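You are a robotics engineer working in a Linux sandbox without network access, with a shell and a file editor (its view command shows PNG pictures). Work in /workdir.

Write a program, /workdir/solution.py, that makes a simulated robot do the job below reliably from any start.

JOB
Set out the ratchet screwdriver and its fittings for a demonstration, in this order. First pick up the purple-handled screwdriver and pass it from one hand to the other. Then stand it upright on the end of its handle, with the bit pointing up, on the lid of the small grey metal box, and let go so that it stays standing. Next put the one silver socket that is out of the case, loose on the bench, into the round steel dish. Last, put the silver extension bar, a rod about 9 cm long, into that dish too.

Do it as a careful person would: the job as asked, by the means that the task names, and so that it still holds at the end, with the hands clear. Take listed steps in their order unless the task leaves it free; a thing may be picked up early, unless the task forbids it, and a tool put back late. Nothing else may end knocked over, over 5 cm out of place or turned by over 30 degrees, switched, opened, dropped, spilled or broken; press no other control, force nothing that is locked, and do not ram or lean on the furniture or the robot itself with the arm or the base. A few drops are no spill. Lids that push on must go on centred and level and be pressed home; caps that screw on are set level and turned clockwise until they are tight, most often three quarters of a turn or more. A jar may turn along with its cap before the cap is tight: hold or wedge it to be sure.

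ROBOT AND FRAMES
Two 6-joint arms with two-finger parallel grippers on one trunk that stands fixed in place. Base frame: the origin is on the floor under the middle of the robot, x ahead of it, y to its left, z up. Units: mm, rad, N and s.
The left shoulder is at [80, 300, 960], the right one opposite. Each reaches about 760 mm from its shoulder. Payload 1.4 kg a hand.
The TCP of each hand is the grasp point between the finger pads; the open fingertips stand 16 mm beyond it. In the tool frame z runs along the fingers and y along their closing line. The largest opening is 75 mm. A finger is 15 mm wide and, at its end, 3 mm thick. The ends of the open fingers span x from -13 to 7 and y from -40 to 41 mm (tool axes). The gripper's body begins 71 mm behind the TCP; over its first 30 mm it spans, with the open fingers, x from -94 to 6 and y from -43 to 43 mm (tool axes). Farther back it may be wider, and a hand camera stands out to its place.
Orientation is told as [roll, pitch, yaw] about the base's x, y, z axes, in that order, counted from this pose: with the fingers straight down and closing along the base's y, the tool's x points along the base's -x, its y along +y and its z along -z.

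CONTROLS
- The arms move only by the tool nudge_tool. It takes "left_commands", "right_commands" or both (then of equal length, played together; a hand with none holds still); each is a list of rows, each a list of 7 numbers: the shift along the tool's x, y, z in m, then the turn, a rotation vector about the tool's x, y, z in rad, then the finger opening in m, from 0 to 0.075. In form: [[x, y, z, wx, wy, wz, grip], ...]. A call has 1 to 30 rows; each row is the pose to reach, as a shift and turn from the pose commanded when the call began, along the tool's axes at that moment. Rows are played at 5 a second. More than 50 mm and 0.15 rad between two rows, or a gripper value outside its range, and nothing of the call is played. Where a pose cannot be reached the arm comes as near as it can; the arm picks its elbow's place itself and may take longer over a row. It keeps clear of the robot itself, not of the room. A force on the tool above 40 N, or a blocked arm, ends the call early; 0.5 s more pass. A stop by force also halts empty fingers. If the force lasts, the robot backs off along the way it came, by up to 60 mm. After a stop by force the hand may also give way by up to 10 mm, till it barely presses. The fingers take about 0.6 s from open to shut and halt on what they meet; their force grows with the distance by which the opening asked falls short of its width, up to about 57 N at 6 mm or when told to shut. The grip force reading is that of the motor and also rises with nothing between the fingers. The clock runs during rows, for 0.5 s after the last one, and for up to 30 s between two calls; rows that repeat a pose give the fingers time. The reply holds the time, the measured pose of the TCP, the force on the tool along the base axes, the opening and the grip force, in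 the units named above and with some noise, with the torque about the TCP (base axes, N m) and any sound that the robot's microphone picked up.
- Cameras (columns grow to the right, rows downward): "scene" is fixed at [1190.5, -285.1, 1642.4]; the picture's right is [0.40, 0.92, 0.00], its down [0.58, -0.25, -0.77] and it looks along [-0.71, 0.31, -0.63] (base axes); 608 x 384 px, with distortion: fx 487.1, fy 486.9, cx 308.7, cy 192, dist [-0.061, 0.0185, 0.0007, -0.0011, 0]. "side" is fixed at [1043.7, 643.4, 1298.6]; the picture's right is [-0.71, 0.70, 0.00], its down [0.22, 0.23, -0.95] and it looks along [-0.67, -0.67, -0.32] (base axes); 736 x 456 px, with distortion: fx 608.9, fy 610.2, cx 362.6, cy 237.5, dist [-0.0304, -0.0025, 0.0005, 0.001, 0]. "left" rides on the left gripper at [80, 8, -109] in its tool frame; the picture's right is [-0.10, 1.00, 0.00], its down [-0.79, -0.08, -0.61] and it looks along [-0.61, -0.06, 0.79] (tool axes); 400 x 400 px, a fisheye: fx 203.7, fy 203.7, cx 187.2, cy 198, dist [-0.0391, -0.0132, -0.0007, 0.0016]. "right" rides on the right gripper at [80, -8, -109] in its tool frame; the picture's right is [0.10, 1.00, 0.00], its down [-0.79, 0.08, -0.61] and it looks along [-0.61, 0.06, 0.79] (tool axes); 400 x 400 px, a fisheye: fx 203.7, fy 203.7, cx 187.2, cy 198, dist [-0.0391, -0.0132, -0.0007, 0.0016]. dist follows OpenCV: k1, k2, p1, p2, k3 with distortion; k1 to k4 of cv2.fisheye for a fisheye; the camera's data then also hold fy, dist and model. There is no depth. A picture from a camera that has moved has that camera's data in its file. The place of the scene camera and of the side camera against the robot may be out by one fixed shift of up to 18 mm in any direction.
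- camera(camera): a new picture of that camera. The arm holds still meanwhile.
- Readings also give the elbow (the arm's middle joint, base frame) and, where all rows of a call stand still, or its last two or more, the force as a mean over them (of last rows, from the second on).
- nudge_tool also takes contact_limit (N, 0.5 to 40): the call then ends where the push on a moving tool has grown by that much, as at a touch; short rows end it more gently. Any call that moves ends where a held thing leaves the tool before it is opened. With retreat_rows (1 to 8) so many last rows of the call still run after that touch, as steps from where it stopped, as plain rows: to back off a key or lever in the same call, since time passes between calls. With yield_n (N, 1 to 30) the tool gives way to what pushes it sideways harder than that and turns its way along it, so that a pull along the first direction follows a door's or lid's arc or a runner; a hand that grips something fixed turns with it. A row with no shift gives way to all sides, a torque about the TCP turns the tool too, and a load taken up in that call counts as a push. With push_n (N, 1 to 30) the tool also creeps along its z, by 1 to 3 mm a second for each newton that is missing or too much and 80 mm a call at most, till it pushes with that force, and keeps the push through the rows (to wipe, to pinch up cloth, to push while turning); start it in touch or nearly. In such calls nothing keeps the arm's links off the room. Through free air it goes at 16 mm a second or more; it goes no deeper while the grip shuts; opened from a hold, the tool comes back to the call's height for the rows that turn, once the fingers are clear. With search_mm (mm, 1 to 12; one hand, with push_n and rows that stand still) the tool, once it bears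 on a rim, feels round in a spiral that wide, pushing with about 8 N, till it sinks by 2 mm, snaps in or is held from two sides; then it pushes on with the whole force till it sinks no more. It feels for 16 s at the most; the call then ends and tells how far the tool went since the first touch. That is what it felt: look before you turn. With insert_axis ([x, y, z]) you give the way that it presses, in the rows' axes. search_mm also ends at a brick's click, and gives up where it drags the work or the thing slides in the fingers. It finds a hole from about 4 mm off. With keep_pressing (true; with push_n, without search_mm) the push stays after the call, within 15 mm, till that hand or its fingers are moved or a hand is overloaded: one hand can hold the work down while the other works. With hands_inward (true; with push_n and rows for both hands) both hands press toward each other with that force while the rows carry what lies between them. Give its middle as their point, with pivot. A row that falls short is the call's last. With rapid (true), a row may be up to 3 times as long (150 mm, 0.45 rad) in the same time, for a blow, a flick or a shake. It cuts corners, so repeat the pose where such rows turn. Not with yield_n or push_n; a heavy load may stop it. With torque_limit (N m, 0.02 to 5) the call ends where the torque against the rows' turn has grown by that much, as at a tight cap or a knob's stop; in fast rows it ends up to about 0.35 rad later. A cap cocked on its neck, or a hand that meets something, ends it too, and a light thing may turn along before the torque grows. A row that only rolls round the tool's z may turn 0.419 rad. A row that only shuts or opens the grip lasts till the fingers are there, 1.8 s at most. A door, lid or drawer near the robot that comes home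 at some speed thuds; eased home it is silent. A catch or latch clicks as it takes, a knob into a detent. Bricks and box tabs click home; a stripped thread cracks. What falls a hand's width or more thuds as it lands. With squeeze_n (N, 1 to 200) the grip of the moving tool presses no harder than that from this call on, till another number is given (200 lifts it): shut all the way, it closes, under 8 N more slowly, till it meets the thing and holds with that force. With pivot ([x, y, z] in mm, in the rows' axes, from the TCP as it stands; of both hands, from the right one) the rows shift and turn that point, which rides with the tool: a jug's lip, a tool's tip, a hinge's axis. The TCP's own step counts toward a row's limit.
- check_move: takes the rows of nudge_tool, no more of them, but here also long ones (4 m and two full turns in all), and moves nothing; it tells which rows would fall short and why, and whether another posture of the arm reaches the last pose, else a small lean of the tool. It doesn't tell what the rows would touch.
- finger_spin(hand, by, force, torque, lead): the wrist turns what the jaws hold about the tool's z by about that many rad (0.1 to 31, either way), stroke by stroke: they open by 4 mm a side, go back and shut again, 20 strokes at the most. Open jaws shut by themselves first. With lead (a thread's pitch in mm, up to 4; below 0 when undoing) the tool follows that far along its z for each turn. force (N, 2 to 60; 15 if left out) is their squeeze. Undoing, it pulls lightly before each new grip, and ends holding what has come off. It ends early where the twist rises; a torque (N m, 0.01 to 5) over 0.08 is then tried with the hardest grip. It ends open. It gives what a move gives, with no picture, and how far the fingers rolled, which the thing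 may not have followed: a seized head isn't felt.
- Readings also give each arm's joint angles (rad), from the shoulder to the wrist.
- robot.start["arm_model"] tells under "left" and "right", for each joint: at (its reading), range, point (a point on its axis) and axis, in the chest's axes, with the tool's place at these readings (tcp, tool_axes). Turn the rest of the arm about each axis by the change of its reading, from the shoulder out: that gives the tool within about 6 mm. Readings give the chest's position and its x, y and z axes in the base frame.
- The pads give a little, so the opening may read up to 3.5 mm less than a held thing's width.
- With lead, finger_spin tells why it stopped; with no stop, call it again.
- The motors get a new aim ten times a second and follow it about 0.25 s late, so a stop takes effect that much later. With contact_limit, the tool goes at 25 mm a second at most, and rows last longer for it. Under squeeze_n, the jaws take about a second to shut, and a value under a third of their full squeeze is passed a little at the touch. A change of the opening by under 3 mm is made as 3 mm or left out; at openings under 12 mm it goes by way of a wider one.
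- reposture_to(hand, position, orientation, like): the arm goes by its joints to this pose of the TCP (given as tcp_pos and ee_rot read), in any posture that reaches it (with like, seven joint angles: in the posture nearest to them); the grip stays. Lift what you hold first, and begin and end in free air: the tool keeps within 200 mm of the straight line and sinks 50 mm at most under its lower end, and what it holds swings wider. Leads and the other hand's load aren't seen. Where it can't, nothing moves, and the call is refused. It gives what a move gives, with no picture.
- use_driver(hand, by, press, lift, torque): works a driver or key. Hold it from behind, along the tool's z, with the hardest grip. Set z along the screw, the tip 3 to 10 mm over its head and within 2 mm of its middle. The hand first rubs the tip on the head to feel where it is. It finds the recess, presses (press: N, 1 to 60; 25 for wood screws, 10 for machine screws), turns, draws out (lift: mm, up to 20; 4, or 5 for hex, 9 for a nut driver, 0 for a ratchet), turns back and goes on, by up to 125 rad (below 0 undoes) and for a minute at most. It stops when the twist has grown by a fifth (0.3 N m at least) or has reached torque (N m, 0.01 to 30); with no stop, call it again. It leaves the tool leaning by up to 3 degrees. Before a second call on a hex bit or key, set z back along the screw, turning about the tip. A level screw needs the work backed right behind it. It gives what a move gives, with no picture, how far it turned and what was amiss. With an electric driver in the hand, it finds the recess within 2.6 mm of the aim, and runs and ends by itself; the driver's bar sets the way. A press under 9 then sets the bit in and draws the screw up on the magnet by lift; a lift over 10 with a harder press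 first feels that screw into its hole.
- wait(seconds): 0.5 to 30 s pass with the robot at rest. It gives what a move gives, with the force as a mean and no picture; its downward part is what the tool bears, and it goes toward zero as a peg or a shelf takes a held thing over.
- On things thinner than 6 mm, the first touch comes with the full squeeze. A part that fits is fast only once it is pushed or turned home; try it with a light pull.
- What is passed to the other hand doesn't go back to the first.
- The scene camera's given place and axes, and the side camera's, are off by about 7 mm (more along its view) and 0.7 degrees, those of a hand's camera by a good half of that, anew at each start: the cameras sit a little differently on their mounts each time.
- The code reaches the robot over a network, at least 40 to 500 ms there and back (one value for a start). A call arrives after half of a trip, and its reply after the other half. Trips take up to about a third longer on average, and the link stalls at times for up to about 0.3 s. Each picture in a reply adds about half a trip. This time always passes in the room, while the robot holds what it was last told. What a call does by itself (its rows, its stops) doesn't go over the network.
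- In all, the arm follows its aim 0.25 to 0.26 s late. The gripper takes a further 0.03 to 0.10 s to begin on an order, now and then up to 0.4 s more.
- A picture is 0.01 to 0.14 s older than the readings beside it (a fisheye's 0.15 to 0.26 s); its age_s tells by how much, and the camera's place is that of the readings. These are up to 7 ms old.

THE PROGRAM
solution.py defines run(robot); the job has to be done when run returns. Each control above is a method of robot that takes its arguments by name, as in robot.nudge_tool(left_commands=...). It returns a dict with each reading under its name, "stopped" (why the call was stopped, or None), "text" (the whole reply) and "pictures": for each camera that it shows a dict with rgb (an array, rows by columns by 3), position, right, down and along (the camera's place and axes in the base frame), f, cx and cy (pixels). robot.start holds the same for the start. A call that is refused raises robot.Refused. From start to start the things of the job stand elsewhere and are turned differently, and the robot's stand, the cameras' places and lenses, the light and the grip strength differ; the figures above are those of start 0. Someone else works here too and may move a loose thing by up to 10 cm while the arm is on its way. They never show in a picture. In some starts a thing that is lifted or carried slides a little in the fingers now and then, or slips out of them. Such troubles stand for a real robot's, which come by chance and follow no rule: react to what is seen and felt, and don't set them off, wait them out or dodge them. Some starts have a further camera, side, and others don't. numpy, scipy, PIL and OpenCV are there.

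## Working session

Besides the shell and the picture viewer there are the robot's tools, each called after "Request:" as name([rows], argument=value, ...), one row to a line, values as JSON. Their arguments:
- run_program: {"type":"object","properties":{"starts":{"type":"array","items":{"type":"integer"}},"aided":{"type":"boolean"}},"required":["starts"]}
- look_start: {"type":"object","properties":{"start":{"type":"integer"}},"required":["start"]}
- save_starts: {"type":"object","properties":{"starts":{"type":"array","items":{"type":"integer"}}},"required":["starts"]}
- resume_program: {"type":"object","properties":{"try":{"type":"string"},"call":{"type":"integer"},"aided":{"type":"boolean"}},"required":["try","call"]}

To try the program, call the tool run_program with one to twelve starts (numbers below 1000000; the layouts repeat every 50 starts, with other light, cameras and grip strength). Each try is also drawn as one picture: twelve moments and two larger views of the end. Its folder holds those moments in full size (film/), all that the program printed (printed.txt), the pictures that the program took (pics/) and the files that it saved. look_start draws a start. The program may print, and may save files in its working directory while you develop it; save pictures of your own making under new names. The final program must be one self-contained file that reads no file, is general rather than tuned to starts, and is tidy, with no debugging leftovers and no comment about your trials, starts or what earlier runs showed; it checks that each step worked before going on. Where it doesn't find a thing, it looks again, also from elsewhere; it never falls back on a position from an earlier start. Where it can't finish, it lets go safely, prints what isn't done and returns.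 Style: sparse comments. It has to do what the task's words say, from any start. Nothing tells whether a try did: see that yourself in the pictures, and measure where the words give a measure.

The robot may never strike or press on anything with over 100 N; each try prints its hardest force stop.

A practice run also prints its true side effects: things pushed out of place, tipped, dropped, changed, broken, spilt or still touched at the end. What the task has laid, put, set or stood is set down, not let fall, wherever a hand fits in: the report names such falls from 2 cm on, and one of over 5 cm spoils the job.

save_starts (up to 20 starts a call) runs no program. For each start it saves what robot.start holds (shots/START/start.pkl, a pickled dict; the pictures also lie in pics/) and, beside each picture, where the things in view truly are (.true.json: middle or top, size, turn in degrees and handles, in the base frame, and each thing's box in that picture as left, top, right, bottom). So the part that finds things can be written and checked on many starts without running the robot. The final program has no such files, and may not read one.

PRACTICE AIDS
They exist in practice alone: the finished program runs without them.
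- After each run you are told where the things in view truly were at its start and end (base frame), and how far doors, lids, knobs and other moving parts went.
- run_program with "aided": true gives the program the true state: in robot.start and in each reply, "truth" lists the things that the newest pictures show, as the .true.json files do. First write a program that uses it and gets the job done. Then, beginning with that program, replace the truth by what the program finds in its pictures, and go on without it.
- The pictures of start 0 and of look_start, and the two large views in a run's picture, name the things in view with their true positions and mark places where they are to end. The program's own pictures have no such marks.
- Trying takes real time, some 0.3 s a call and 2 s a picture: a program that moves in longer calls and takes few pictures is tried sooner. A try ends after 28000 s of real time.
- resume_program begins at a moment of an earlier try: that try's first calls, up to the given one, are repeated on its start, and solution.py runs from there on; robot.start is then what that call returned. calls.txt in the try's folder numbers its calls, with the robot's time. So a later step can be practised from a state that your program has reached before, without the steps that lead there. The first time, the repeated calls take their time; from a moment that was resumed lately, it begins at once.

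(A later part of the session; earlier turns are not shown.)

Request:
run_program(starts=[103,110,122,125,126,127,128,129,158,162,163,164], aided=true)

```text
start 103: the program ran to its end; ended at 342 s after 195 calls; force stops 0; side effects: extension bar was let fall 3 cm into its place; picture: runs/023_start103/film.png
truly, at the start (base frame, mm): ratchet screwdriver middle [452.0, -400.0, 916.0], turned -90.0 degrees; box cover plate middle [480.0, 100.0, 941.0], turned -90.0 degrees; thirteen millimetre socket middle [403.0, -86.0, 912.0], turned -156.0 degrees; steel parts dish middle [790.0, 57.0, 921.0], turned 133.0 degrees; extension bar middle [624.0, -119.0, 906.0], turned -90.0 degrees; front cover screw middle [452.0, 148.0, 941.0], turned -90.0 degrees; die-cast box middle [480.0, 100.0, 920.0], turned -90.0 degrees; ratchet collar middle [513.0, -400.0, 917.0], turned to -0.0 degrees (shut -24.0, open 24.0); magnetic bit holder middle [560.0, -400.0, 919.0], turned to -0.0 degrees (shut 0.0, open 360.0); back cover screw middle [508.0, 52.0, 941.0], turned -90.0 degrees; cross-head bit middle [606.0, -400.0, 920.0], turned -90.0 degrees
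truly, at the end (base frame, mm): ratchet screwdriver middle [482.0, 99.0, 997.0], turned -3.0 degrees; box cover plate middle [480.0, 100.0, 941.0], turned -90.0 degrees; thirteen millimetre socket middle [780.0, 104.0, 926.0], turned -121.0 degrees; steel parts dish middle [790.0, 57.0, 921.0], turned 134.0 degrees; extension bar middle [777.0, 66.0, 920.0], turned -59.0 degrees; front cover screw middle [452.0, 148.0, 941.0], turned -90.0 degrees; magnetic bit holder middle [482.0, 99.0, 1105.0], turned to 0.0 degrees (shut 0.0, open 360.0); ratchet collar middle [482.0, 99.0, 1057.0], turned to 0.0 degrees (shut -24.0, open 24.0); cross-head bit middle [482.0, 99.0, 1151.0], turned -3.0 degrees; die-cast box middle [480.0, 100.0, 920.0], turned -90.0 degrees
truly, parts that move: ratchet collar turns from -24 (shut) to 24 (open) degrees: -0 at the start, -0 to -0 on the way, 0 at the end; magnetic bit holder turns from 0 (shut) to 360 (open) degrees: -0 at the start, -0 to -0 on the way, 0 at the end; clear bit cover turns from 0 (shut) to 200 (open) degrees: 200 at the start, 200 to 200 on the way, 200 at the end; purple case lid turns from 0 (shut) to 191 (open) degrees: 190.6 at the start, 190.6 to 190.6 on the way, 190.6 at the end; shaft clip slides from 0 (shut) to 2 (open) mm: -0 at the start, -0 to -0 on the way, -0 at the end

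calls 196 t 339.7

start 110: the program ran to its end; ended at 269 s after 151 calls; force stops 0; side effects: none; picture: runs/023_start110/film.png
truly, at the start (base frame, mm): ratchet screwdriver middle [452.0, -250.0, 916.0], turned -90.0 degrees; box cover plate middle [480.0, 250.0, 941.0], turned -90.0 degrees; thirteen millimetre socket middle [446.0, 54.0, 912.0], turned -19.0 degrees; steel parts dish middle [673.0, 283.0, 921.0], turned 126.0 degrees; extension bar middle [624.0, 31.0, 906.0], turned -90.0 degrees; front cover screw middle [452.0, 298.0, 941.0], turned -90.0 degrees; die-cast box middle [480.0, 250.0, 920.0], turned -90.0 degrees; ratchet collar middle [513.0, -250.0, 917.0], turned to -0.0 degrees (shut -24.0, open 24.0); back cover screw middle [508.0, 202.0, 941.0], turned -90.0 degrees; magnetic bit holder middle [560.0, -250.0, 919.0], turned to -0.0 degrees (shut 0.0, open 360.0); cross-head bit middle [606.0, -250.0, 920.0], turned -90.0 degrees
truly, at the end (base frame, mm): ratchet screwdriver middle [483.0, 249.0, 997.0], turned -4.0 degrees; box cover plate middle [480.0, 250.0, 941.0], turned -90.0 degrees; thirteen millimetre socket middle [679.0, 322.0, 926.0], turned 4.0 degrees; steel parts dish middle [673.0, 283.0, 921.0], turned 126.0 degrees; extension bar middle [669.0, 287.0, 920.0], turned -111.0 degrees; magnetic bit holder middle [483.0, 249.0, 1105.0], turned to -0.0 degrees (shut 0.0, open 360.0); ratchet collar middle [483.0, 249.0, 1057.0], turned to 0.0 degrees (shut -24.0, open 24.0); cross-head bit middle [483.0, 249.0, 1151.0], turned -4.0 degrees; front cover screw middle [452.0, 298.0, 941.0], turned -90.0 degrees; die-cast box middle [480.0, 250.0, 920.0], turned -90.0 degrees; back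 cover screw middle [508.0, 202.0, 941.0], turned -90.0 degrees
truly, parts that move: ratchet collar turns from -24 (shut) to 24 (open) degrees: -0 at the start, -0 to -0 on the way, 0 at the end; magnetic bit holder turns from 0 (shut) to 360 (open) degrees: -0 at the start, -0 to -0 on the way, -0 at the end; clear bit cover turns from 0 (shut) to 200 (open) degrees: 200 at the start, 200 to 200 on the way, 200 at the end; purple case lid turns from 0 (shut) to 191 (open) degrees: 190.6 at the start, 190.6 to 190.6 on the way, 190.6 at the end

calls 152 t 267.1

start 122: the program ran to its end; ended at 288 s after 170 calls; force stops 0; side effects: none; picture: runs/023_start122/film.png
truly, at the start (base frame, mm): ratchet screwdriver middle [452.0, -250.0, 916.0], turned -90.0 degrees; box cover plate middle [480.0, 250.0, 941.0], turned -90.0 degrees; thirteen millimetre socket middle [364.0, 114.0, 912.0], turned -66.0 degrees; steel parts dish middle [649.0, 302.0, 921.0], turned -167.0 degrees; extension bar middle [624.0, 31.0, 906.0], turned -90.0 degrees; die-cast box middle [480.0, 250.0, 920.0], turned -90.0 degrees; ratchet collar middle [513.0, -250.0, 917.0], turned to -0.0 degrees (shut -24.0, open 24.0); magnetic bit holder middle [560.0, -250.0, 919.0], turned to -0.0 degrees (shut 0.0, open 360.0); cross-head bit middle [606.0, -250.0, 920.0], turned -90.0 degrees
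truly, at the end (base frame, mm): ratchet screwdriver middle [481.0, 248.0, 997.0], turned -2.0 degrees; box cover plate middle [480.0, 250.0, 941.0], turned -90.0 degrees; thirteen millimetre socket middle [650.0, 342.0, 926.0], turned -32.0 degrees; steel parts dish middle [649.0, 302.0, 921.0], turned -167.0 degrees; extension bar middle [656.0, 309.0, 920.0], turned -101.0 degrees; magnetic bit holder middle [481.0, 248.0, 1105.0], turned to 0.0 degrees (shut 0.0, open 360.0); ratchet collar middle [481.0, 248.0, 1057.0], turned to 0.0 degrees (shut -24.0, open 24.0); cross-head bit middle [481.0, 248.0, 1151.0], turned -2.0 degrees; die-cast box middle [480.0, 250.0, 920.0], turned -90.0 degrees
truly, parts that move: ratchet collar turns from -24 (shut) to 24 (open) degrees: -0 at the start, -0 to -0 on the way, 0 at the end; magnetic bit holder turns from 0 (shut) to 360 (open) degrees: -0 at the start, -0 to -0 on the way, 0 at the end; clear bit cover turns from 0 (shut) to 200 (open) degrees: 200 at the start, 200 to 200 on the way, 200 at the end; purple case lid turns from 0 (shut) to 191 (open) degrees: 190.6 at the start, 190.6 to 190.6 on the way, 190.6 at the end
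Trouble: the socket is seen to lie elsewhere.
calls 171 t 286.4

start 125: the program ran to its end; ended at 264 s after 161 calls; force stops 0; side effects: none; picture: runs/023_start125/film.png
truly, at the start (base frame, mm): ratchet screwdriver middle [452.0, -500.0, 916.0], turned -90.0 degrees; box cover plate middle [480.0, 0.0, 941.0], turned -90.0 degrees; thirteen millimetre socket middle [368.0, -223.0, 912.0], turned -69.0 degrees; steel parts dish middle [762.0, -18.0, 921.0], turned 89.0 degrees; extension bar middle [624.0, -219.0, 906.0], turned -90.0 degrees; ratchet collar middle [513.0, -500.0, 917.0], turned to -0.0 degrees (shut -24.0, open 24.0); magnetic bit holder middle [560.0, -500.0, 919.0], turned to -0.0 degrees (shut 0.0, open 360.0); front cover screw middle [452.0, 48.0, 941.0], turned -90.0 degrees; cross-head bit middle [606.0, -500.0, 920.0], turned -90.0 degrees; die-cast box middle [480.0, 0.0, 920.0], turned -90.0 degrees; back cover screw middle [508.0, -48.0, 941.0], turned -90.0 degrees
truly, at the end (base frame, mm): ratchet screwdriver middle [481.0, -2.0, 997.0], turned -1.0 degrees; box cover plate middle [480.0, 0.0, 941.0], turned -90.0 degrees; thirteen millimetre socket middle [715.0, -3.0, 926.0], turned -66.0 degrees; steel parts dish middle [762.0, -18.0, 921.0], turned 89.0 degrees; extension bar middle [763.0, -35.0, 920.0], turned 136.0 degrees; magnetic bit holder middle [481.0, -2.0, 1105.0], turned to 0.0 degrees (shut 0.0, open 360.0); ratchet collar middle [481.0, -2.0, 1057.0], turned to 0.0 degrees (shut -24.0, open 24.0); cross-head bit middle [481.0, -2.0, 1151.0], turned -1.0 degrees; back cover screw middle [508.0, -48.0, 941.0], turned -90.0 degrees; die-cast box middle [480.0, 0.0, 920.0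], turned -90.0 degrees
truly, parts that move: ratchet collar turns from -24 (shut) to 24 (open) degrees: -0 at the start, -0 to -0 on the way, 0 at the end; magnetic bit holder turns from 0 (shut) to 360 (open) degrees: -0 at the start, -0 to -0 on the way, 0 at the end; clear bit cover turns from 0 (shut) to 200 (open) degrees: 200 at the start, 200 to 200 on the way, 200 at the end; purple case lid turns from 0 (shut) to 191 (open) degrees: 190.6 at the start, 190.6 to 190.6 on the way, 190.6 at the end

calls 162 t 261.2

start 126: the program ran to its end; ended at 340 s after 168 calls; force stops 0; side effects: none; picture: runs/023_start126/film.png
truly, at the start (base frame, mm): ratchet screwdriver middle [452.0, -300.0, 916.0], turned -90.0 degrees; box cover plate middle [480.0, 200.0, 941.0], turned -90.0 degrees; thirteen millimetre socket middle [601.0, 92.0, 912.0], turned 100.0 degrees; steel parts dish middle [783.0, 165.0, 921.0], turned -178.0 degrees; extension bar middle [624.0, -19.0, 906.0], turned -90.0 degrees; front cover screw middle [452.0, 248.0, 941.0], turned -90.0 degrees; die-cast box middle [480.0, 200.0, 920.0], turned -90.0 degrees; ratchet collar middle [513.0, -300.0, 917.0], turned to -0.0 degrees (shut -24.0, open 24.0); magnetic bit holder middle [560.0, -300.0, 919.0], turned to -0.0 degrees (shut 0.0, open 360.0); back cover screw middle [508.0, 152.0, 941.0], turned -90.0 degrees; cross-head bit middle [606.0, -300.0, 920.0], turned -90.0 degrees
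truly, at the end (base frame, mm): ratchet screwdriver middle [473.0, 173.0, 997.0], turned -7.0 degrees; box cover plate middle [480.0, 200.0, 941.0], turned -90.0 degrees; thirteen millimetre socket middle [760.0, 203.0, 926.0], turned 59.0 degrees; steel parts dish middle [782.0, 164.0, 921.0], turned 180.0 degrees; extension bar middle [774.0, 159.0, 920.0], turned -99.0 degrees; magnetic bit holder middle [473.0, 173.0, 1105.0], turned to -0.0 degrees (shut 0.0, open 360.0); front cover screw middle [452.0, 248.0, 941.0], turned -90.0 degrees; ratchet collar middle [473.0, 173.0, 1057.0], turned to 0.0 degrees (shut -24.0, open 24.0); cross-head bit middle [473.0, 173.0, 1151.0], turned -7.0 degrees; die-cast box middle [480.0, 200.0, 920.0], turned -90.0 degrees; back cover screw middle [508.0, 152.0, 941.0], turned -90.0 degrees
truly, parts that move: ratchet collar turns from -24 (shut) to 24 (open) degrees: -0 at the start, -0 to -0 on the way, 0 at the end; magnetic bit holder turns from 0 (shut) to 360 (open) degrees: -0 at the start, -0 to -0 on the way, -0 at the end; clear bit cover turns from 0 (shut) to 200 (open) degrees: 200 at the start, 200 to 200 on the way, 200 at the end; purple case lid turns from 0 (shut) to 191 (open) degrees: 190.6 at the start, 190.6 to 190.6 on the way, 190.6 at the end; shaft clip slides from 0 (shut) to 2 (open) mm: -0 at the start, -0 to -0 on the way, -0 at the end

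calls 169 t 335.6

start 127: the program ran to its end; ended at 316 s after 175 calls; force stops 0; side effects: none; picture: runs/023_start127/film.png
truly, at the start (base frame, mm): ratchet screwdriver middle [452.0, -400.0, 916.0], turned -90.0 degrees; box cover plate middle [480.0, 100.0, 941.0], turned -90.0 degrees; thirteen millimetre socket middle [402.0, -126.0, 912.0], turned -118.0 degrees; steel parts dish middle [636.0, 88.0, 921.0], turned -150.0 degrees; extension bar middle [624.0, -119.0, 906.0], turned -90.0 degrees; front cover screw middle [452.0, 148.0, 941.0], turned -90.0 degrees; die-cast box middle [480.0, 100.0, 920.0], turned -90.0 degrees; ratchet collar middle [513.0, -400.0, 917.0], turned to -0.0 degrees (shut -24.0, open 24.0); magnetic bit holder middle [560.0, -400.0, 919.0], turned to -0.0 degrees (shut 0.0, open 360.0); back cover screw middle [508.0, 52.0, 941.0], turned -90.0 degrees; cross-head bit middle [606.0, -400.0, 920.0], turned -90.0 degrees
truly, at the end (base frame, mm): ratchet screwdriver middle [480.0, 99.0, 997.0], turned 0.0 degrees; box cover plate middle [480.0, 100.0, 941.0], turned -90.0 degrees; thirteen millimetre socket middle [645.0, 126.0, 926.0], turned -92.0 degrees; steel parts dish middle [636.0, 88.0, 921.0], turned -150.0 degrees; extension bar middle [648.0, 76.0, 920.0], turned -56.0 degrees; front cover screw middle [452.0, 148.0, 941.0], turned -90.0 degrees; magnetic bit holder middle [480.0, 99.0, 1105.0], turned to 0.0 degrees (shut 0.0, open 360.0); ratchet collar middle [480.0, 99.0, 1057.0], turned to -0.0 degrees (shut -24.0, open 24.0); cross-head bit middle [480.0, 99.0, 1151.0], turned 0.0 degrees; die-cast box middle [480.0, 100.0, 920.0], turned -90.0 degrees; back cover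 screw middle [508.0, 52.0, 941.0], turned -90.0 degrees
truly, parts that move: ratchet collar turns from -24 (shut) to 24 (open) degrees: -0 at the start, -0 to -0 on the way, -0 at the end; magnetic bit holder turns from 0 (shut) to 360 (open) degrees: -0 at the start, -0 to -0 on the way, 0 at the end; clear bit cover turns from 0 (shut) to 200 (open) degrees: 200 at the start, 200 to 200 on the way, 200 at the end; purple case lid turns from 0 (shut) to 191 (open) degrees: 190.6 at the start, 190.6 to 190.6 on the way, 190.6 at the end

calls 176 t 312.7

start 128: the program ran to its end; ended at 317 s after 182 calls; force stops 0; side effects: none; picture: runs/023_start128/film.png
truly, at the start (base frame, mm): ratchet screwdriver middle [452.0, -250.0, 916.0], turned -90.0 degrees; box cover plate middle [480.0, 250.0, 941.0], turned -90.0 degrees; thirteen millimetre socket middle [388.0, 185.0, 912.0], turned 133.0 degrees; steel parts dish middle [726.0, 201.0, 921.0], turned -176.0 degrees; extension bar middle [624.0, 31.0, 906.0], turned -90.0 degrees; front cover screw middle [452.0, 298.0, 941.0], turned -90.0 degrees; die-cast box middle [480.0, 250.0, 920.0], turned -90.0 degrees; ratchet collar middle [513.0, -250.0, 917.0], turned to -0.0 degrees (shut -24.0, open 24.0); back cover screw middle [508.0, 202.0, 941.0], turned -90.0 degrees; magnetic bit holder middle [560.0, -250.0, 919.0], turned to -0.0 degrees (shut 0.0, open 360.0); cross-head bit middle [606.0, -250.0, 920.0], turned -90.0 degrees
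truly, at the end (base frame, mm): ratchet screwdriver middle [492.0, 276.0, 997.0], turned -5.0 degrees; box cover plate middle [480.0, 250.0, 941.0], turned -90.0 degrees; thirteen millimetre socket middle [715.0, 164.0, 926.0], turned 151.0 degrees; steel parts dish middle [726.0, 201.0, 921.0], turned -176.0 degrees; extension bar middle [729.0, 205.0, 920.0], turned -81.0 degrees; magnetic bit holder middle [492.0, 276.0, 1105.0], turned to -0.0 degrees (shut 0.0, open 360.0); ratchet collar middle [492.0, 276.0, 1057.0], turned to -0.0 degrees (shut -24.0, open 24.0); cross-head bit middle [492.0, 276.0, 1151.0], turned -5.0 degrees; front cover screw middle [452.0, 298.0, 941.0], turned -90.0 degrees; die-cast box middle [480.0, 250.0, 920.0], turned -90.0 degrees; back cover screw middle [508.0, 202.0, 941.0], turned -90.0 degrees
truly, parts that move: ratchet collar turns from -24 (shut) to 24 (open) degrees: -0 at the start, -0 to -0 on the way, -0 at the end; magnetic bit holder turns from 0 (shut) to 360 (open) degrees: -0 at the start, -0 to -0 on the way, -0 at the end; clear bit cover turns from 0 (shut) to 200 (open) degrees: 200 at the start, 200 to 200 on the way, 200 at the end; purple case lid turns from 0 (shut) to 191 (open) degrees: 190.6 at the start, 190.6 to 190.6 on the way, 190.6 at the end
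Trouble: the bar has left the left hand.
calls 183 t 314.4

start 129: the program ran to its end; ended at 416 s after 195 calls; force stops 0; side effects: none; picture: runs/023_start129/film.png
truly, at the start (base frame, mm): ratchet screwdriver middle [452.0, -300.0, 916.0], turned -90.0 degrees; box cover plate middle [480.0, 200.0, 941.0], turned -90.0 degrees; thirteen millimetre socket middle [552.0, -74.0, 912.0], turned -154.0 degrees; steel parts dish middle [631.0, 117.0, 921.0], turned -78.0 degrees; extension bar middle [624.0, -19.0, 906.0], turned -90.0 degrees; die-cast box middle [480.0, 200.0, 920.0], turned -90.0 degrees; ratchet collar middle [513.0, -300.0, 917.0], turned to -0.0 degrees (shut -24.0, open 24.0); magnetic bit holder middle [560.0, -300.0, 919.0], turned to -0.0 degrees (shut 0.0, open 360.0); back cover screw middle [508.0, 152.0, 941.0], turned -90.0 degrees; cross-head bit middle [606.0, -300.0, 920.0], turned -90.0 degrees
truly, at the end (base frame, mm): ratchet screwdriver middle [479.0, 199.0, 997.0], turned 168.0 degrees; box cover plate middle [480.0, 200.0, 941.0], turned -90.0 degrees; thirteen millimetre socket middle [615.0, 82.0, 926.0], turned -129.0 degrees; steel parts dish middle [631.0, 117.0, 921.0], turned -78.0 degrees; extension bar middle [624.0, 114.0, 920.0], turned -88.0 degrees; magnetic bit holder middle [479.0, 198.0, 1105.0], turned to 0.3 degrees (shut 0.0, open 360.0); ratchet collar middle [479.0, 199.0, 1057.0], turned to -0.0 degrees (shut -24.0, open 24.0); cross-head bit middle [479.0, 198.0, 1151.0], turned 168.0 degrees; die-cast box middle [480.0, 200.0, 920.0], turned -90.0 degrees
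truly, parts that move: ratchet collar turns from -24 (shut) to 24 (open) degrees: -0 at the start, -0 to -0 on the way, -0 at the end; magnetic bit holder turns from 0 (shut) to 360 (open) degrees: -0 at the start, -0 to 0.3 on the way, 0.3 at the end; clear bit cover turns from 0 (shut) to 200 (open) degrees: 200 at the start, 200 to 200 on the way, 200 at the end
Trouble: the driver has left the right hand.
calls 196 t 410.7

start 158: the program ran to its end; ended at 438 s after 258 calls; force stops 0; side effects: none; picture: runs/023_start158/film.png
truly, at the start (base frame, mm): ratchet screwdriver middle [452.0, -400.0, 916.0], turned -90.0 degrees; box cover plate middle [480.0, 100.0, 941.0], turned -90.0 degrees; thirteen millimetre socket middle [549.0, 25.0, 912.0], turned 140.0 degrees; steel parts dish middle [707.0, 78.0, 921.0], turned -92.0 degrees; extension bar middle [624.0, -119.0, 906.0], turned -90.0 degrees; front cover screw middle [452.0, 148.0, 941.0], turned -90.0 degrees; ratchet collar middle [513.0, -400.0, 917.0], turned to -0.0 degrees (shut -24.0, open 24.0); die-cast box middle [480.0, 100.0, 920.0], turned -90.0 degrees; magnetic bit holder middle [560.0, -400.0, 919.0], turned to -0.0 degrees (shut 0.0, open 360.0); back cover screw middle [508.0, 52.0, 941.0], turned -90.0 degrees; cross-head bit middle [606.0, -400.0, 920.0], turned -90.0 degrees
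truly, at the end (base frame, mm): ratchet screwdriver middle [480.0, 98.0, 997.0], turned -2.0 degrees; box cover plate middle [480.0, 100.0, 941.0], turned -90.0 degrees; thirteen millimetre socket middle [721.0, 116.0, 926.0], turned 62.0 degrees; steel parts dish middle [707.0, 78.0, 921.0], turned -92.0 degrees; extension bar middle [703.0, 70.0, 920.0], turned -126.0 degrees; front cover screw middle [452.0, 148.0, 941.0], turned -90.0 degrees; magnetic bit holder middle [480.0, 98.0, 1105.0], turned to 0.0 degrees (shut 0.0, open 360.0); ratchet collar middle [480.0, 98.0, 1057.0], turned to 0.0 degrees (shut -24.0, open 24.0); cross-head bit middle [480.0, 98.0, 1151.0], turned -2.0 degrees; die-cast box middle [480.0, 100.0, 920.0], turned -90.0 degrees; back cover screw middle [508.0, 52.0, 941.0], turned -90.0 degrees
truly, parts that move: ratchet collar turns from -24 (shut) to 24 (open) degrees: -0 at the start, -0 to -0 on the way, 0 at the end; magnetic bit holder turns from 0 (shut) to 360 (open) degrees: -0 at the start, -0 to -0 on the way, 0 at the end; clear bit cover turns from 0 (shut) to 200 (open) degrees: 200 at the start, 200 to 200 on the way, 200 at the end; purple case lid turns from 0 (shut) to 191 (open) degrees: 190.6 at the start, 190.6 to 190.6 on the way, 190.6 at the end
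Trouble: the bar has left the left hand.
calls 259 t 436.0

start 162: the program ran to its end; ended at 290 s after 163 calls; force stops 0; side effects: none; picture: runs/023_start162/film.png
truly, at the start (base frame, mm): ratchet screwdriver middle [452.0, -250.0, 916.0], turned -90.0 degrees; box cover plate middle [480.0, 250.0, 941.0], turned -90.0 degrees; thirteen millimetre socket middle [446.0, -52.0, 912.0], turned 119.0 degrees; steel parts dish middle [802.0, 221.0, 921.0], turned 22.0 degrees; extension bar middle [624.0, 31.0, 906.0], turned -90.0 degrees; die-cast box middle [480.0, 250.0, 920.0], turned -90.0 degrees; ratchet collar middle [513.0, -250.0, 917.0], turned to -0.0 degrees (shut -24.0, open 24.0); back cover screw middle [508.0, 202.0, 941.0], turned -90.0 degrees; magnetic bit holder middle [560.0, -250.0, 919.0], turned to -0.0 degrees (shut 0.0, open 360.0); cross-head bit middle [606.0, -250.0, 920.0], turned -90.0 degrees
truly, at the end (base frame, mm): ratchet screwdriver middle [493.0, 223.0, 997.0], turned -2.0 degrees; box cover plate middle [480.0, 250.0, 941.0], turned -90.0 degrees; thirteen millimetre socket middle [775.0, 241.0, 926.0], turned 153.0 degrees; steel parts dish middle [802.0, 221.0, 921.0], turned 23.0 degrees; extension bar middle [802.0, 235.0, 920.0], turned -52.0 degrees; magnetic bit holder middle [493.0, 223.0, 1105.0], turned to 0.0 degrees (shut 0.0, open 360.0); ratchet collar middle [493.0, 223.0, 1057.0], turned to 0.0 degrees (shut -24.0, open 24.0); cross-head bit middle [493.0, 223.0, 1151.0], turned -2.0 degrees; die-cast box middle [480.0, 250.0, 920.0], turned -90.0 degrees
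truly, parts that move: ratchet collar turns from -24 (shut) to 24 (open) degrees: -0 at the start, -0 to -0 on the way, 0 at the end; magnetic bit holder turns from 0 (shut) to 360 (open) degrees: -0 at the start, -0 to -0 on the way, 0 at the end; clear bit cover turns from 0 (shut) to 200 (open) degrees: 200 at the start, 200 to 200 on the way, 200 at the end; purple case lid turns from 0 (shut) to 191 (open) degrees: 190.6 at the start, 190.6 to 190.6 on the way, 190.6 at the end

calls 164 t 288.4

start 163: the program ran to its end; ended at 326 s after 191 calls; force stops 0; side effects: extension was dropped, not set down; extension bar was let fall 26 cm into its place; picture: runs/023_start163/film.png
truly, at the start (base frame, mm): ratchet screwdriver middle [452.0, -400.0, 916.0], turned -90.0 degrees; box cover plate middle [480.0, 100.0, 941.0], turned -90.0 degrees; thirteen millimetre socket middle [501.0, -161.0, 912.0], turned 84.0 degrees; steel parts dish middle [733.0, 40.0, 921.0], turned 111.0 degrees; extension bar middle [624.0, -119.0, 906.0], turned -90.0 degrees; front cover screw middle [452.0, 148.0, 941.0], turned -90.0 degrees; die-cast box middle [480.0, 100.0, 920.0], turned -90.0 degrees; ratchet collar middle [513.0, -400.0, 917.0], turned to -0.0 degrees (shut -24.0, open 24.0); magnetic bit holder middle [560.0, -400.0, 919.0], turned to -0.0 degrees (shut 0.0, open 360.0); back cover screw middle [508.0, 52.0, 941.0], turned -90.0 degrees; cross-head bit middle [606.0, -400.0, 920.0], turned -90.0 degrees
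truly, at the end (base frame, mm): ratchet screwdriver middle [481.0, 100.0, 997.0], turned -1.0 degrees; box cover plate middle [480.0, 100.0, 941.0], turned -90.0 degrees; thirteen millimetre socket middle [725.0, 75.0, 926.0], turned 85.0 degrees; steel parts dish middle [734.0, 40.0, 921.0], turned 111.0 degrees; extension bar middle [766.0, 21.0, 934.0], turned 34.0 degrees; front cover screw middle [452.0, 148.0, 941.0], turned -90.0 degrees; magnetic bit holder middle [481.0, 100.0, 1105.0], turned to -0.0 degrees (shut 0.0, open 360.0); ratchet collar middle [481.0, 100.0, 1057.0], turned to 0.0 degrees (shut -24.0, open 24.0); cross-head bit middle [481.0, 100.0, 1151.0], turned -1.0 degrees; die-cast box middle [480.0, 100.0, 920.0], turned -90.0 degrees; back cover screw middle [508.0, 52.0, 941.0], turned -90.0 degrees
truly, parts that move: ratchet collar turns from -24 (shut) to 24 (open) degrees: -0 at the start, -0 to -0 on the way, 0 at the end; magnetic bit holder turns from 0 (shut) to 360 (open) degrees: -0 at the start, -0 to -0 on the way, -0 at the end; clear bit cover turns from 0 (shut) to 200 (open) degrees: 200 at the start, 200 to 200 on the way, 200 at the end; purple case lid turns from 0 (shut) to 191 (open) degrees: 190.6 at the start, 190.6 to 190.6 on the way, 190.6 at the end; shaft clip slides from 0 (shut) to 2 (open) mm: -0 at the start, -0 to -0 on the way, -0 at the end
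Trouble: the bar has left the left hand.
calls 192 t 319.3

start 164: the program ran to its end; ended at 340 s after 180 calls; force stops 0; side effects: none; picture: runs/023_start164/film.png
truly, at the start (base frame, mm): ratchet screwdriver middle [452.0, -300.0, 916.0], turned -90.0 degrees; box cover plate middle [480.0, 200.0, 941.0], turned -90.0 degrees; thirteen millimetre socket middle [496.0, 112.0, 912.0], turned -96.0 degrees; steel parts dish middle [791.0, 145.0, 921.0], turned 133.0 degrees; extension bar middle [624.0, -19.0, 906.0], turned -90.0 degrees; die-cast box middle [480.0, 200.0, 920.0], turned -90.0 degrees; ratchet collar middle [513.0, -300.0, 917.0], turned to -0.0 degrees (shut -24.0, open 24.0); magnetic bit holder middle [560.0, -300.0, 919.0], turned to -0.0 degrees (shut 0.0, open 360.0); back cover screw middle [508.0, 152.0, 941.0], turned -90.0 degrees; cross-head bit middle [606.0, -300.0, 920.0], turned -90.0 degrees
truly, at the end (base frame, mm): ratchet screwdriver middle [472.0, 225.0, 997.0], turned -5.0 degrees; box cover plate middle [480.0, 200.0, 941.0], turned -90.0 degrees; thirteen millimetre socket middle [759.0, 138.0, 926.0], turned -149.0 degrees; steel parts dish middle [791.0, 145.0, 921.0], turned 133.0 degrees; extension bar middle [789.0, 147.0, 920.0], turned -23.0 degrees; magnetic bit holder middle [472.0, 225.0, 1105.0], turned to 0.0 degrees (shut 0.0, open 360.0); ratchet collar middle [472.0, 225.0, 1057.0], turned to 0.0 degrees (shut -24.0, open 24.0); cross-head bit middle [472.0, 225.0, 1151.0], turned -5.0 degrees; die-cast box middle [480.0, 200.0, 920.0], turned -90.0 degrees; back cover screw middle [508.0, 152.0, 941.0], turned -90.0 degrees
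truly, parts that move: ratchet collar turns from -24 (shut) to 24 (open) degrees: -0 at the start, -0 to -0 on the way, 0 at the end; magnetic bit holder turns from 0 (shut) to 360 (open) degrees: -0 at the start, -0 to -0 on the way, 0 at the end; clear bit cover turns from 0 (shut) to 200 (open) degrees: 200 at the start, 200 to 200 on the way, 200 at the end; purple case lid turns from 0 (shut) to 191 (open) degrees: 190.6 at the start, 190.6 to 190.6 on the way, 190.6 at the end

calls 181 t 336.8
```

```bash
cd /workdir; grep -n "stow\|deliver\|relay\|pick\|Trouble" runs/023_start163/trace.txt | head -40; echo; tail -62 runs/023_start163/trace.txt | cut -c1-230
```

```text
21: [10 t15] pick right driver offer
92:[82 t137] stow socket
93: [82 t137] stowed socket
102: * plan_stow 8.8 left True
103: [88 t149] pick left socket dish
118: [105 t179] deliver left socket
136: [119 t211] stowed socket
142:[122 t216] stow bar
143: [122 t216] stowed bar
150: * plan_stow 23.6 right False
151: [126 t216] pick right bar
166: [141 t239] relay right bar left
167:  * plan_relay [ 579.05 -120.4    -0.64] 4.1
177: [150 t253] stowed bar
181: * plan_stow 21.9 left True
182: [152 t253] pick left bar dish
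198: [172 t292] deliver left bar
204:Trouble: the bar has left the left hand.
209:[181 t319] stow bar
210: [181 t319] stowed bar

  . slide right x2 to [ 571. -116.  979.] err [-0.9  0.7 -2.1] [-0.1  0.4  0.1] lag [ 0.  -1.3 -0.4 -0.3  0.1  0.1] w 10.5 F [ 0. -1. -3.]
  o 141 right | box 0.00 [ 0.3  0.6 -0.3] | dish 0.75 [0.7 0.9 0.1] | driver 0.00 [ 43.3 -29.1 -60.9] tilt[ 0.1 -0.2] true[ 46.4 -32.6] z1004.6 | bar 0.00 [-1.3  1.4  1. ] | socket 0.00 [-7.3  2.1 -1. ] 0.1s
 [141 t239] relay right bar left
  * plan_relay [ 579.05 -120.4    -0.64] 4.1
  . travel right x1 to [536. -88. 979.] err [-0.1  1.7 13.9] [ 1.6 -1.4  0.3] lag [-0.   0.6 -0.8  0.3  0.6  0.2] w 10.5 F [-5. -4. -3.]
  o 143 right | box 0.00 [ 0.3  0.6 -0.3] | dish 0.81 [0.7 0.9 0.1] | driver 0.00 [ 43.3 -29.  -60.9] tilt[ 0.1 -0.2] true[ 46.4 -32.6] z1004.6 | bar 0.00 [-0.7  0.4  1. ] | socket 0.00 [-7.3  2.1 -1. ] 0.1s
  . slide right x2 to [545. -95. 939.] err [-0.   0.7 -1.5] [ 0.1  0.1 -0.2] lag [-0.1  0.   0.6 -0.7  0.7 -0.4] w 10.5 F [0. 1. 1.]
  . slide right x1 to [549. -98. 919.] err [-1.   0.4  2. ] [-0.1 -0.  -0.1] lag [-0.3  0.1  0.9 -1.3  0.5 -0.6] w 10.5 F [0. 1. 0.]
  . slide right x1 to [549. -98. 919.] err [ 0.3 -0.1  1.2] [ 0.  -0.2 -0.1] lag [-0.3  0.2  1.  -1.4  0.4 -0.8] w 10.5 F [-1.  1.  0.]
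  [147 t250] release right bar
   . clasp right 36 -> 36.3
  . slide right x1 to [536. -89. 979.] err [ 3.7 -1.6  3.3] [ 0.2 -0.5  0.3] lag [ 0.2  0.3  0.9 -0.2  0.5  0.3] w 36.3 F [-2. -3.  0.]
  o 150 right | box 0.00 [-0.   0.6 -0.3] | dish 0.78 [0.4 0.7 0.1] | driver 0.00 [ 43.  -29.1 -60.9] tilt[ 0.1 -0.2] true[ 46.4 -32.6] z1004.6 | bar 0.65 [ 1.4 -0.3 -1.6] | socket 0.00 [-7.3  2.1 -1. ] 0.3s
 [150 t253] stowed bar
 [150 t253] find bar
  o 151 scene | box 0.52 [ 0.3  0.1 -0.3] | dish 0.78 [0.7 0.3 0.1] | bar 0.58 [-0.2  1.4 -0.1] 0.3s
  o 152 side | box 0.62 [ 0.4  0.1 -0.3] | dish 0.80 [0.8 0.2 0.1] | bar 0.62 [-0.5  1.6 -0.1] 0.4s
 * plan_stow 21.9 left True
 [152 t253] pick left bar dish
  . travel right x1 to [ 330. -330. 1090.] err [-0.3 -0.7 -5.9] [-0.7  1.5 -0.7] lag [-0.5 -0.5  0.4 -0.1 -0.6 -0.4] w 36.3 F [2. 0. 3.]
  . clasp left 36 -> 35.7
  * plan_grasp [29.01  0.    0.81  0.65] 0.2
  . travel left x2 to [536. -86. 979.] err [-0.1  1.9  4.4] [-0.2 -0.1  0.2] lag [0.  0.7 0.  0.  0.2 0.1] w 35.7 F [-2.  1.  0.]
  o 157 left | box 0.00 [ 0.3  0.1 -0.3] | dish 0.81 [0.7 0.3 0.1] | driver 0.00 [ 43.4 -29.5 -61. ] tilt[ 0.1 -0.2] true[ 46.4 -32.6] z1004.6 | bar 0.63 [-0.3  1.2  0.1] | socket 0.00 [-7.3  2.1 -1. ] 0.5s
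  . slide left x1 to [540. -90. 962.] err [-0.7  0.5 -1. ] [ 0.   0.2 -0.1] lag [ 0.   0.9 -0.6  0.2 -0.   0. ] w 35.7 F [0. 0. 2.]
  . slide left x2 to [544. -92. 946.] err [ 0.5 -0.6 -1.6] [-0.1  0.  -0.1] lag [-0.   0.8 -0.1 -0.  -0.4 -0.1] w 35.7 F [ 1. -0.  1.]
  o 161 left | box 0.00 [ 0.3  0.1 -0.3] | dish 0.73 [0.7 0.3 0.1] | driver 0.00 [ 43.4 -29.5 -61. ] tilt[ 0.1 -0.2] true[ 46.4 -32.6] z1004.6 | bar 0.72 [-0.3  1.2 -0. ] | socket 0.00 [-7.3  2.1 -1. ] 0.4s
  . slide left x4 to [548. -95. 929.] err [-0.6  0.3 -3.5] [0.4 0.2 0.1] lag [ 0.1 -1.5  1.3 -1.   0.4 -0. ] w 35.7 F [ 7. -5.  1.]
  o 166 left | box 0.00 [ 0.3  0.2 -0.3] | dish 0.54 [0.7 0.4 0.1] | driver 0.00 [ 43.4 -29.4 -61. ] tilt[ 0.1 -0.2] true[ 46.4 -32.6] z1004.6 | bar 0.73 [-0.3  1.1 -0.1] | socket 0.00 [-7.3  2.1 -1. ] 0.2s
  . slide left x3 to [550. -97. 919.] err [ 0.1 -0.6  5.5] [-0.4 -0.5 -0.1] lag [ 0.   0.2 -0.  -0.2  0.  -0.2] w 35.7 F [-6.  4. -0.]
  [169 t289] seize left bar dish
   . clasp left 0 -> 8.4
  . slide left x1 to [537. -87. 985.] err [ 0.9 -0.2 -7.6] [0.5 0.6 0. ] lag [-0.1 -1.   0.8 -0.6 -0.  -0.3] w 8.4 F [-1.  1. -2.]
  o 172 left | box 0.00 [ 0.3  0.2 -0.3] | dish 0.79 [0.7 0.3 0.1] | driver 0.00 [ 43.4 -29.5 -61. ] tilt[ 0.1 -0.2] true[ 46.4 -32.6] z1004.6 | bar 0.92 [-2.9  2.2  1.9] | socket 0.00 [-7.3  2.1 -1. ] 0.2s
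 [172 t292] deliver left bar
  [172 t292] recall dish
   o 173 scene | box 0.59 [ 0.3  0.2 -0.3] | dish 0.82 [0.7 0.3 0.1] 0.1s
   o 174 side | box 0.62 [ 0.3  0.1 -0.3] | dish 0.80 [0.7 0.3 0.1] 0.1s
  * plan_release [ -0.74   1.02  -0.16 -17.6  -10.04   3.08] 11.7
   TEXT stopped in row 19 (left hand): the held thing left the tool; the commanded pose is now the measured one ['heard: thud', 'stopped in row 19 (left hand): the held thing left the tool; the commanded pose is now the measured o
Trouble: the bar has left the left hand.
[176 t310] clear
 . clasp left 36 -> 35.9
 . slide left x1 to [ 643.  133. 1208.] err [ 4.  -3.6 -3.9] [-0.1  0.1  0.2] lag [ 0.4 -1.1  0.7  0.1  0.7  0.3] w 35.9 F [ 7. -1.  3.]
 . travel left x1 to [ 330.  330. 1090.] err [-2.3 -0.5  3.5] [-0.  -1.1 -0. ] lag [ 0.2 -0.2  0.3  0.3  0.3  0.2] w 35.9 F [3. 0. 1.]
[181 t319] stow bar
 [181 t319] stowed bar
  [181 t319] dish_pictures
   o 182 scene | box 0.64 [ 0.3  0.1 -0.3] | dish 0.80 [-0.3  0.3  0.1] 0.1s
   o 183 side | box 0.61 [ 0.3  0.1 -0.3] | dish 0.74 [-0.3  0.3  0.1] 0.1s
  * novelty 0.109
  o 184 scene | box 0.64 [ 0.3  0.1 -0.3] | dish 0.79 [-0.3  0.3  0.1] | bar 0.00 1.2s
  o 185 side | box 0.60 [ 0.3  0.1 -0.3] | dish 0.75 [-0.2  0.3  0.1] | bar 0.00 1.2s
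  o 186 left | box 0.65 [ 0.3  0.1 -0.4] | dish 0.72 [-0.3  0.4  0.2] | bar 0.00 1.3s
  o 187 right | box 0.70 [ 0.3  0.1 -0.4] | dish 0.00 [-0.3  0.4  0.2] | bar 0.00 1.2s
[187 t319] finish
 [187 t319] clear
 o 188 left | box 0.63 [ 0.3  0.1 -0.4] | dish 0.72 [-0.3  0.3  0.2] | driver 0.61 [ 0.1  1.1 -0.1] tilt[ 0.1 -0.2] true[0. 0.] z943.5 0.3s
 o 189 right | box 0.72 [ 0.3  0.1 -0.4] | dish 0.00 [-0.3  0.3  0.2] | driver 0.67 [-0.   1.1 -0.2] tilt[ 0.2 -0.3] true[0. 0.] z943.5 0.2s
 o 190 scene | box 0.64 [ 0.3  0.1 -0.4] | dish 0.79 [-0.3  0.4  0.2] | driver 0.59 [ 0.   1.1 -0.2] tilt[ 0.1 -0.3] true[0. 0.] z943.5 0.3s
 o 191 side | box 0.61 [ 0.3  0.1 -0.4] | dish 0.75 [-0.3  0.4  0.2] | driver 0.69 [-0.   1.1 -0.2] tilt[ 0.2 -0.3] true[0. 0.] z943.5 0.3s
Done.
```

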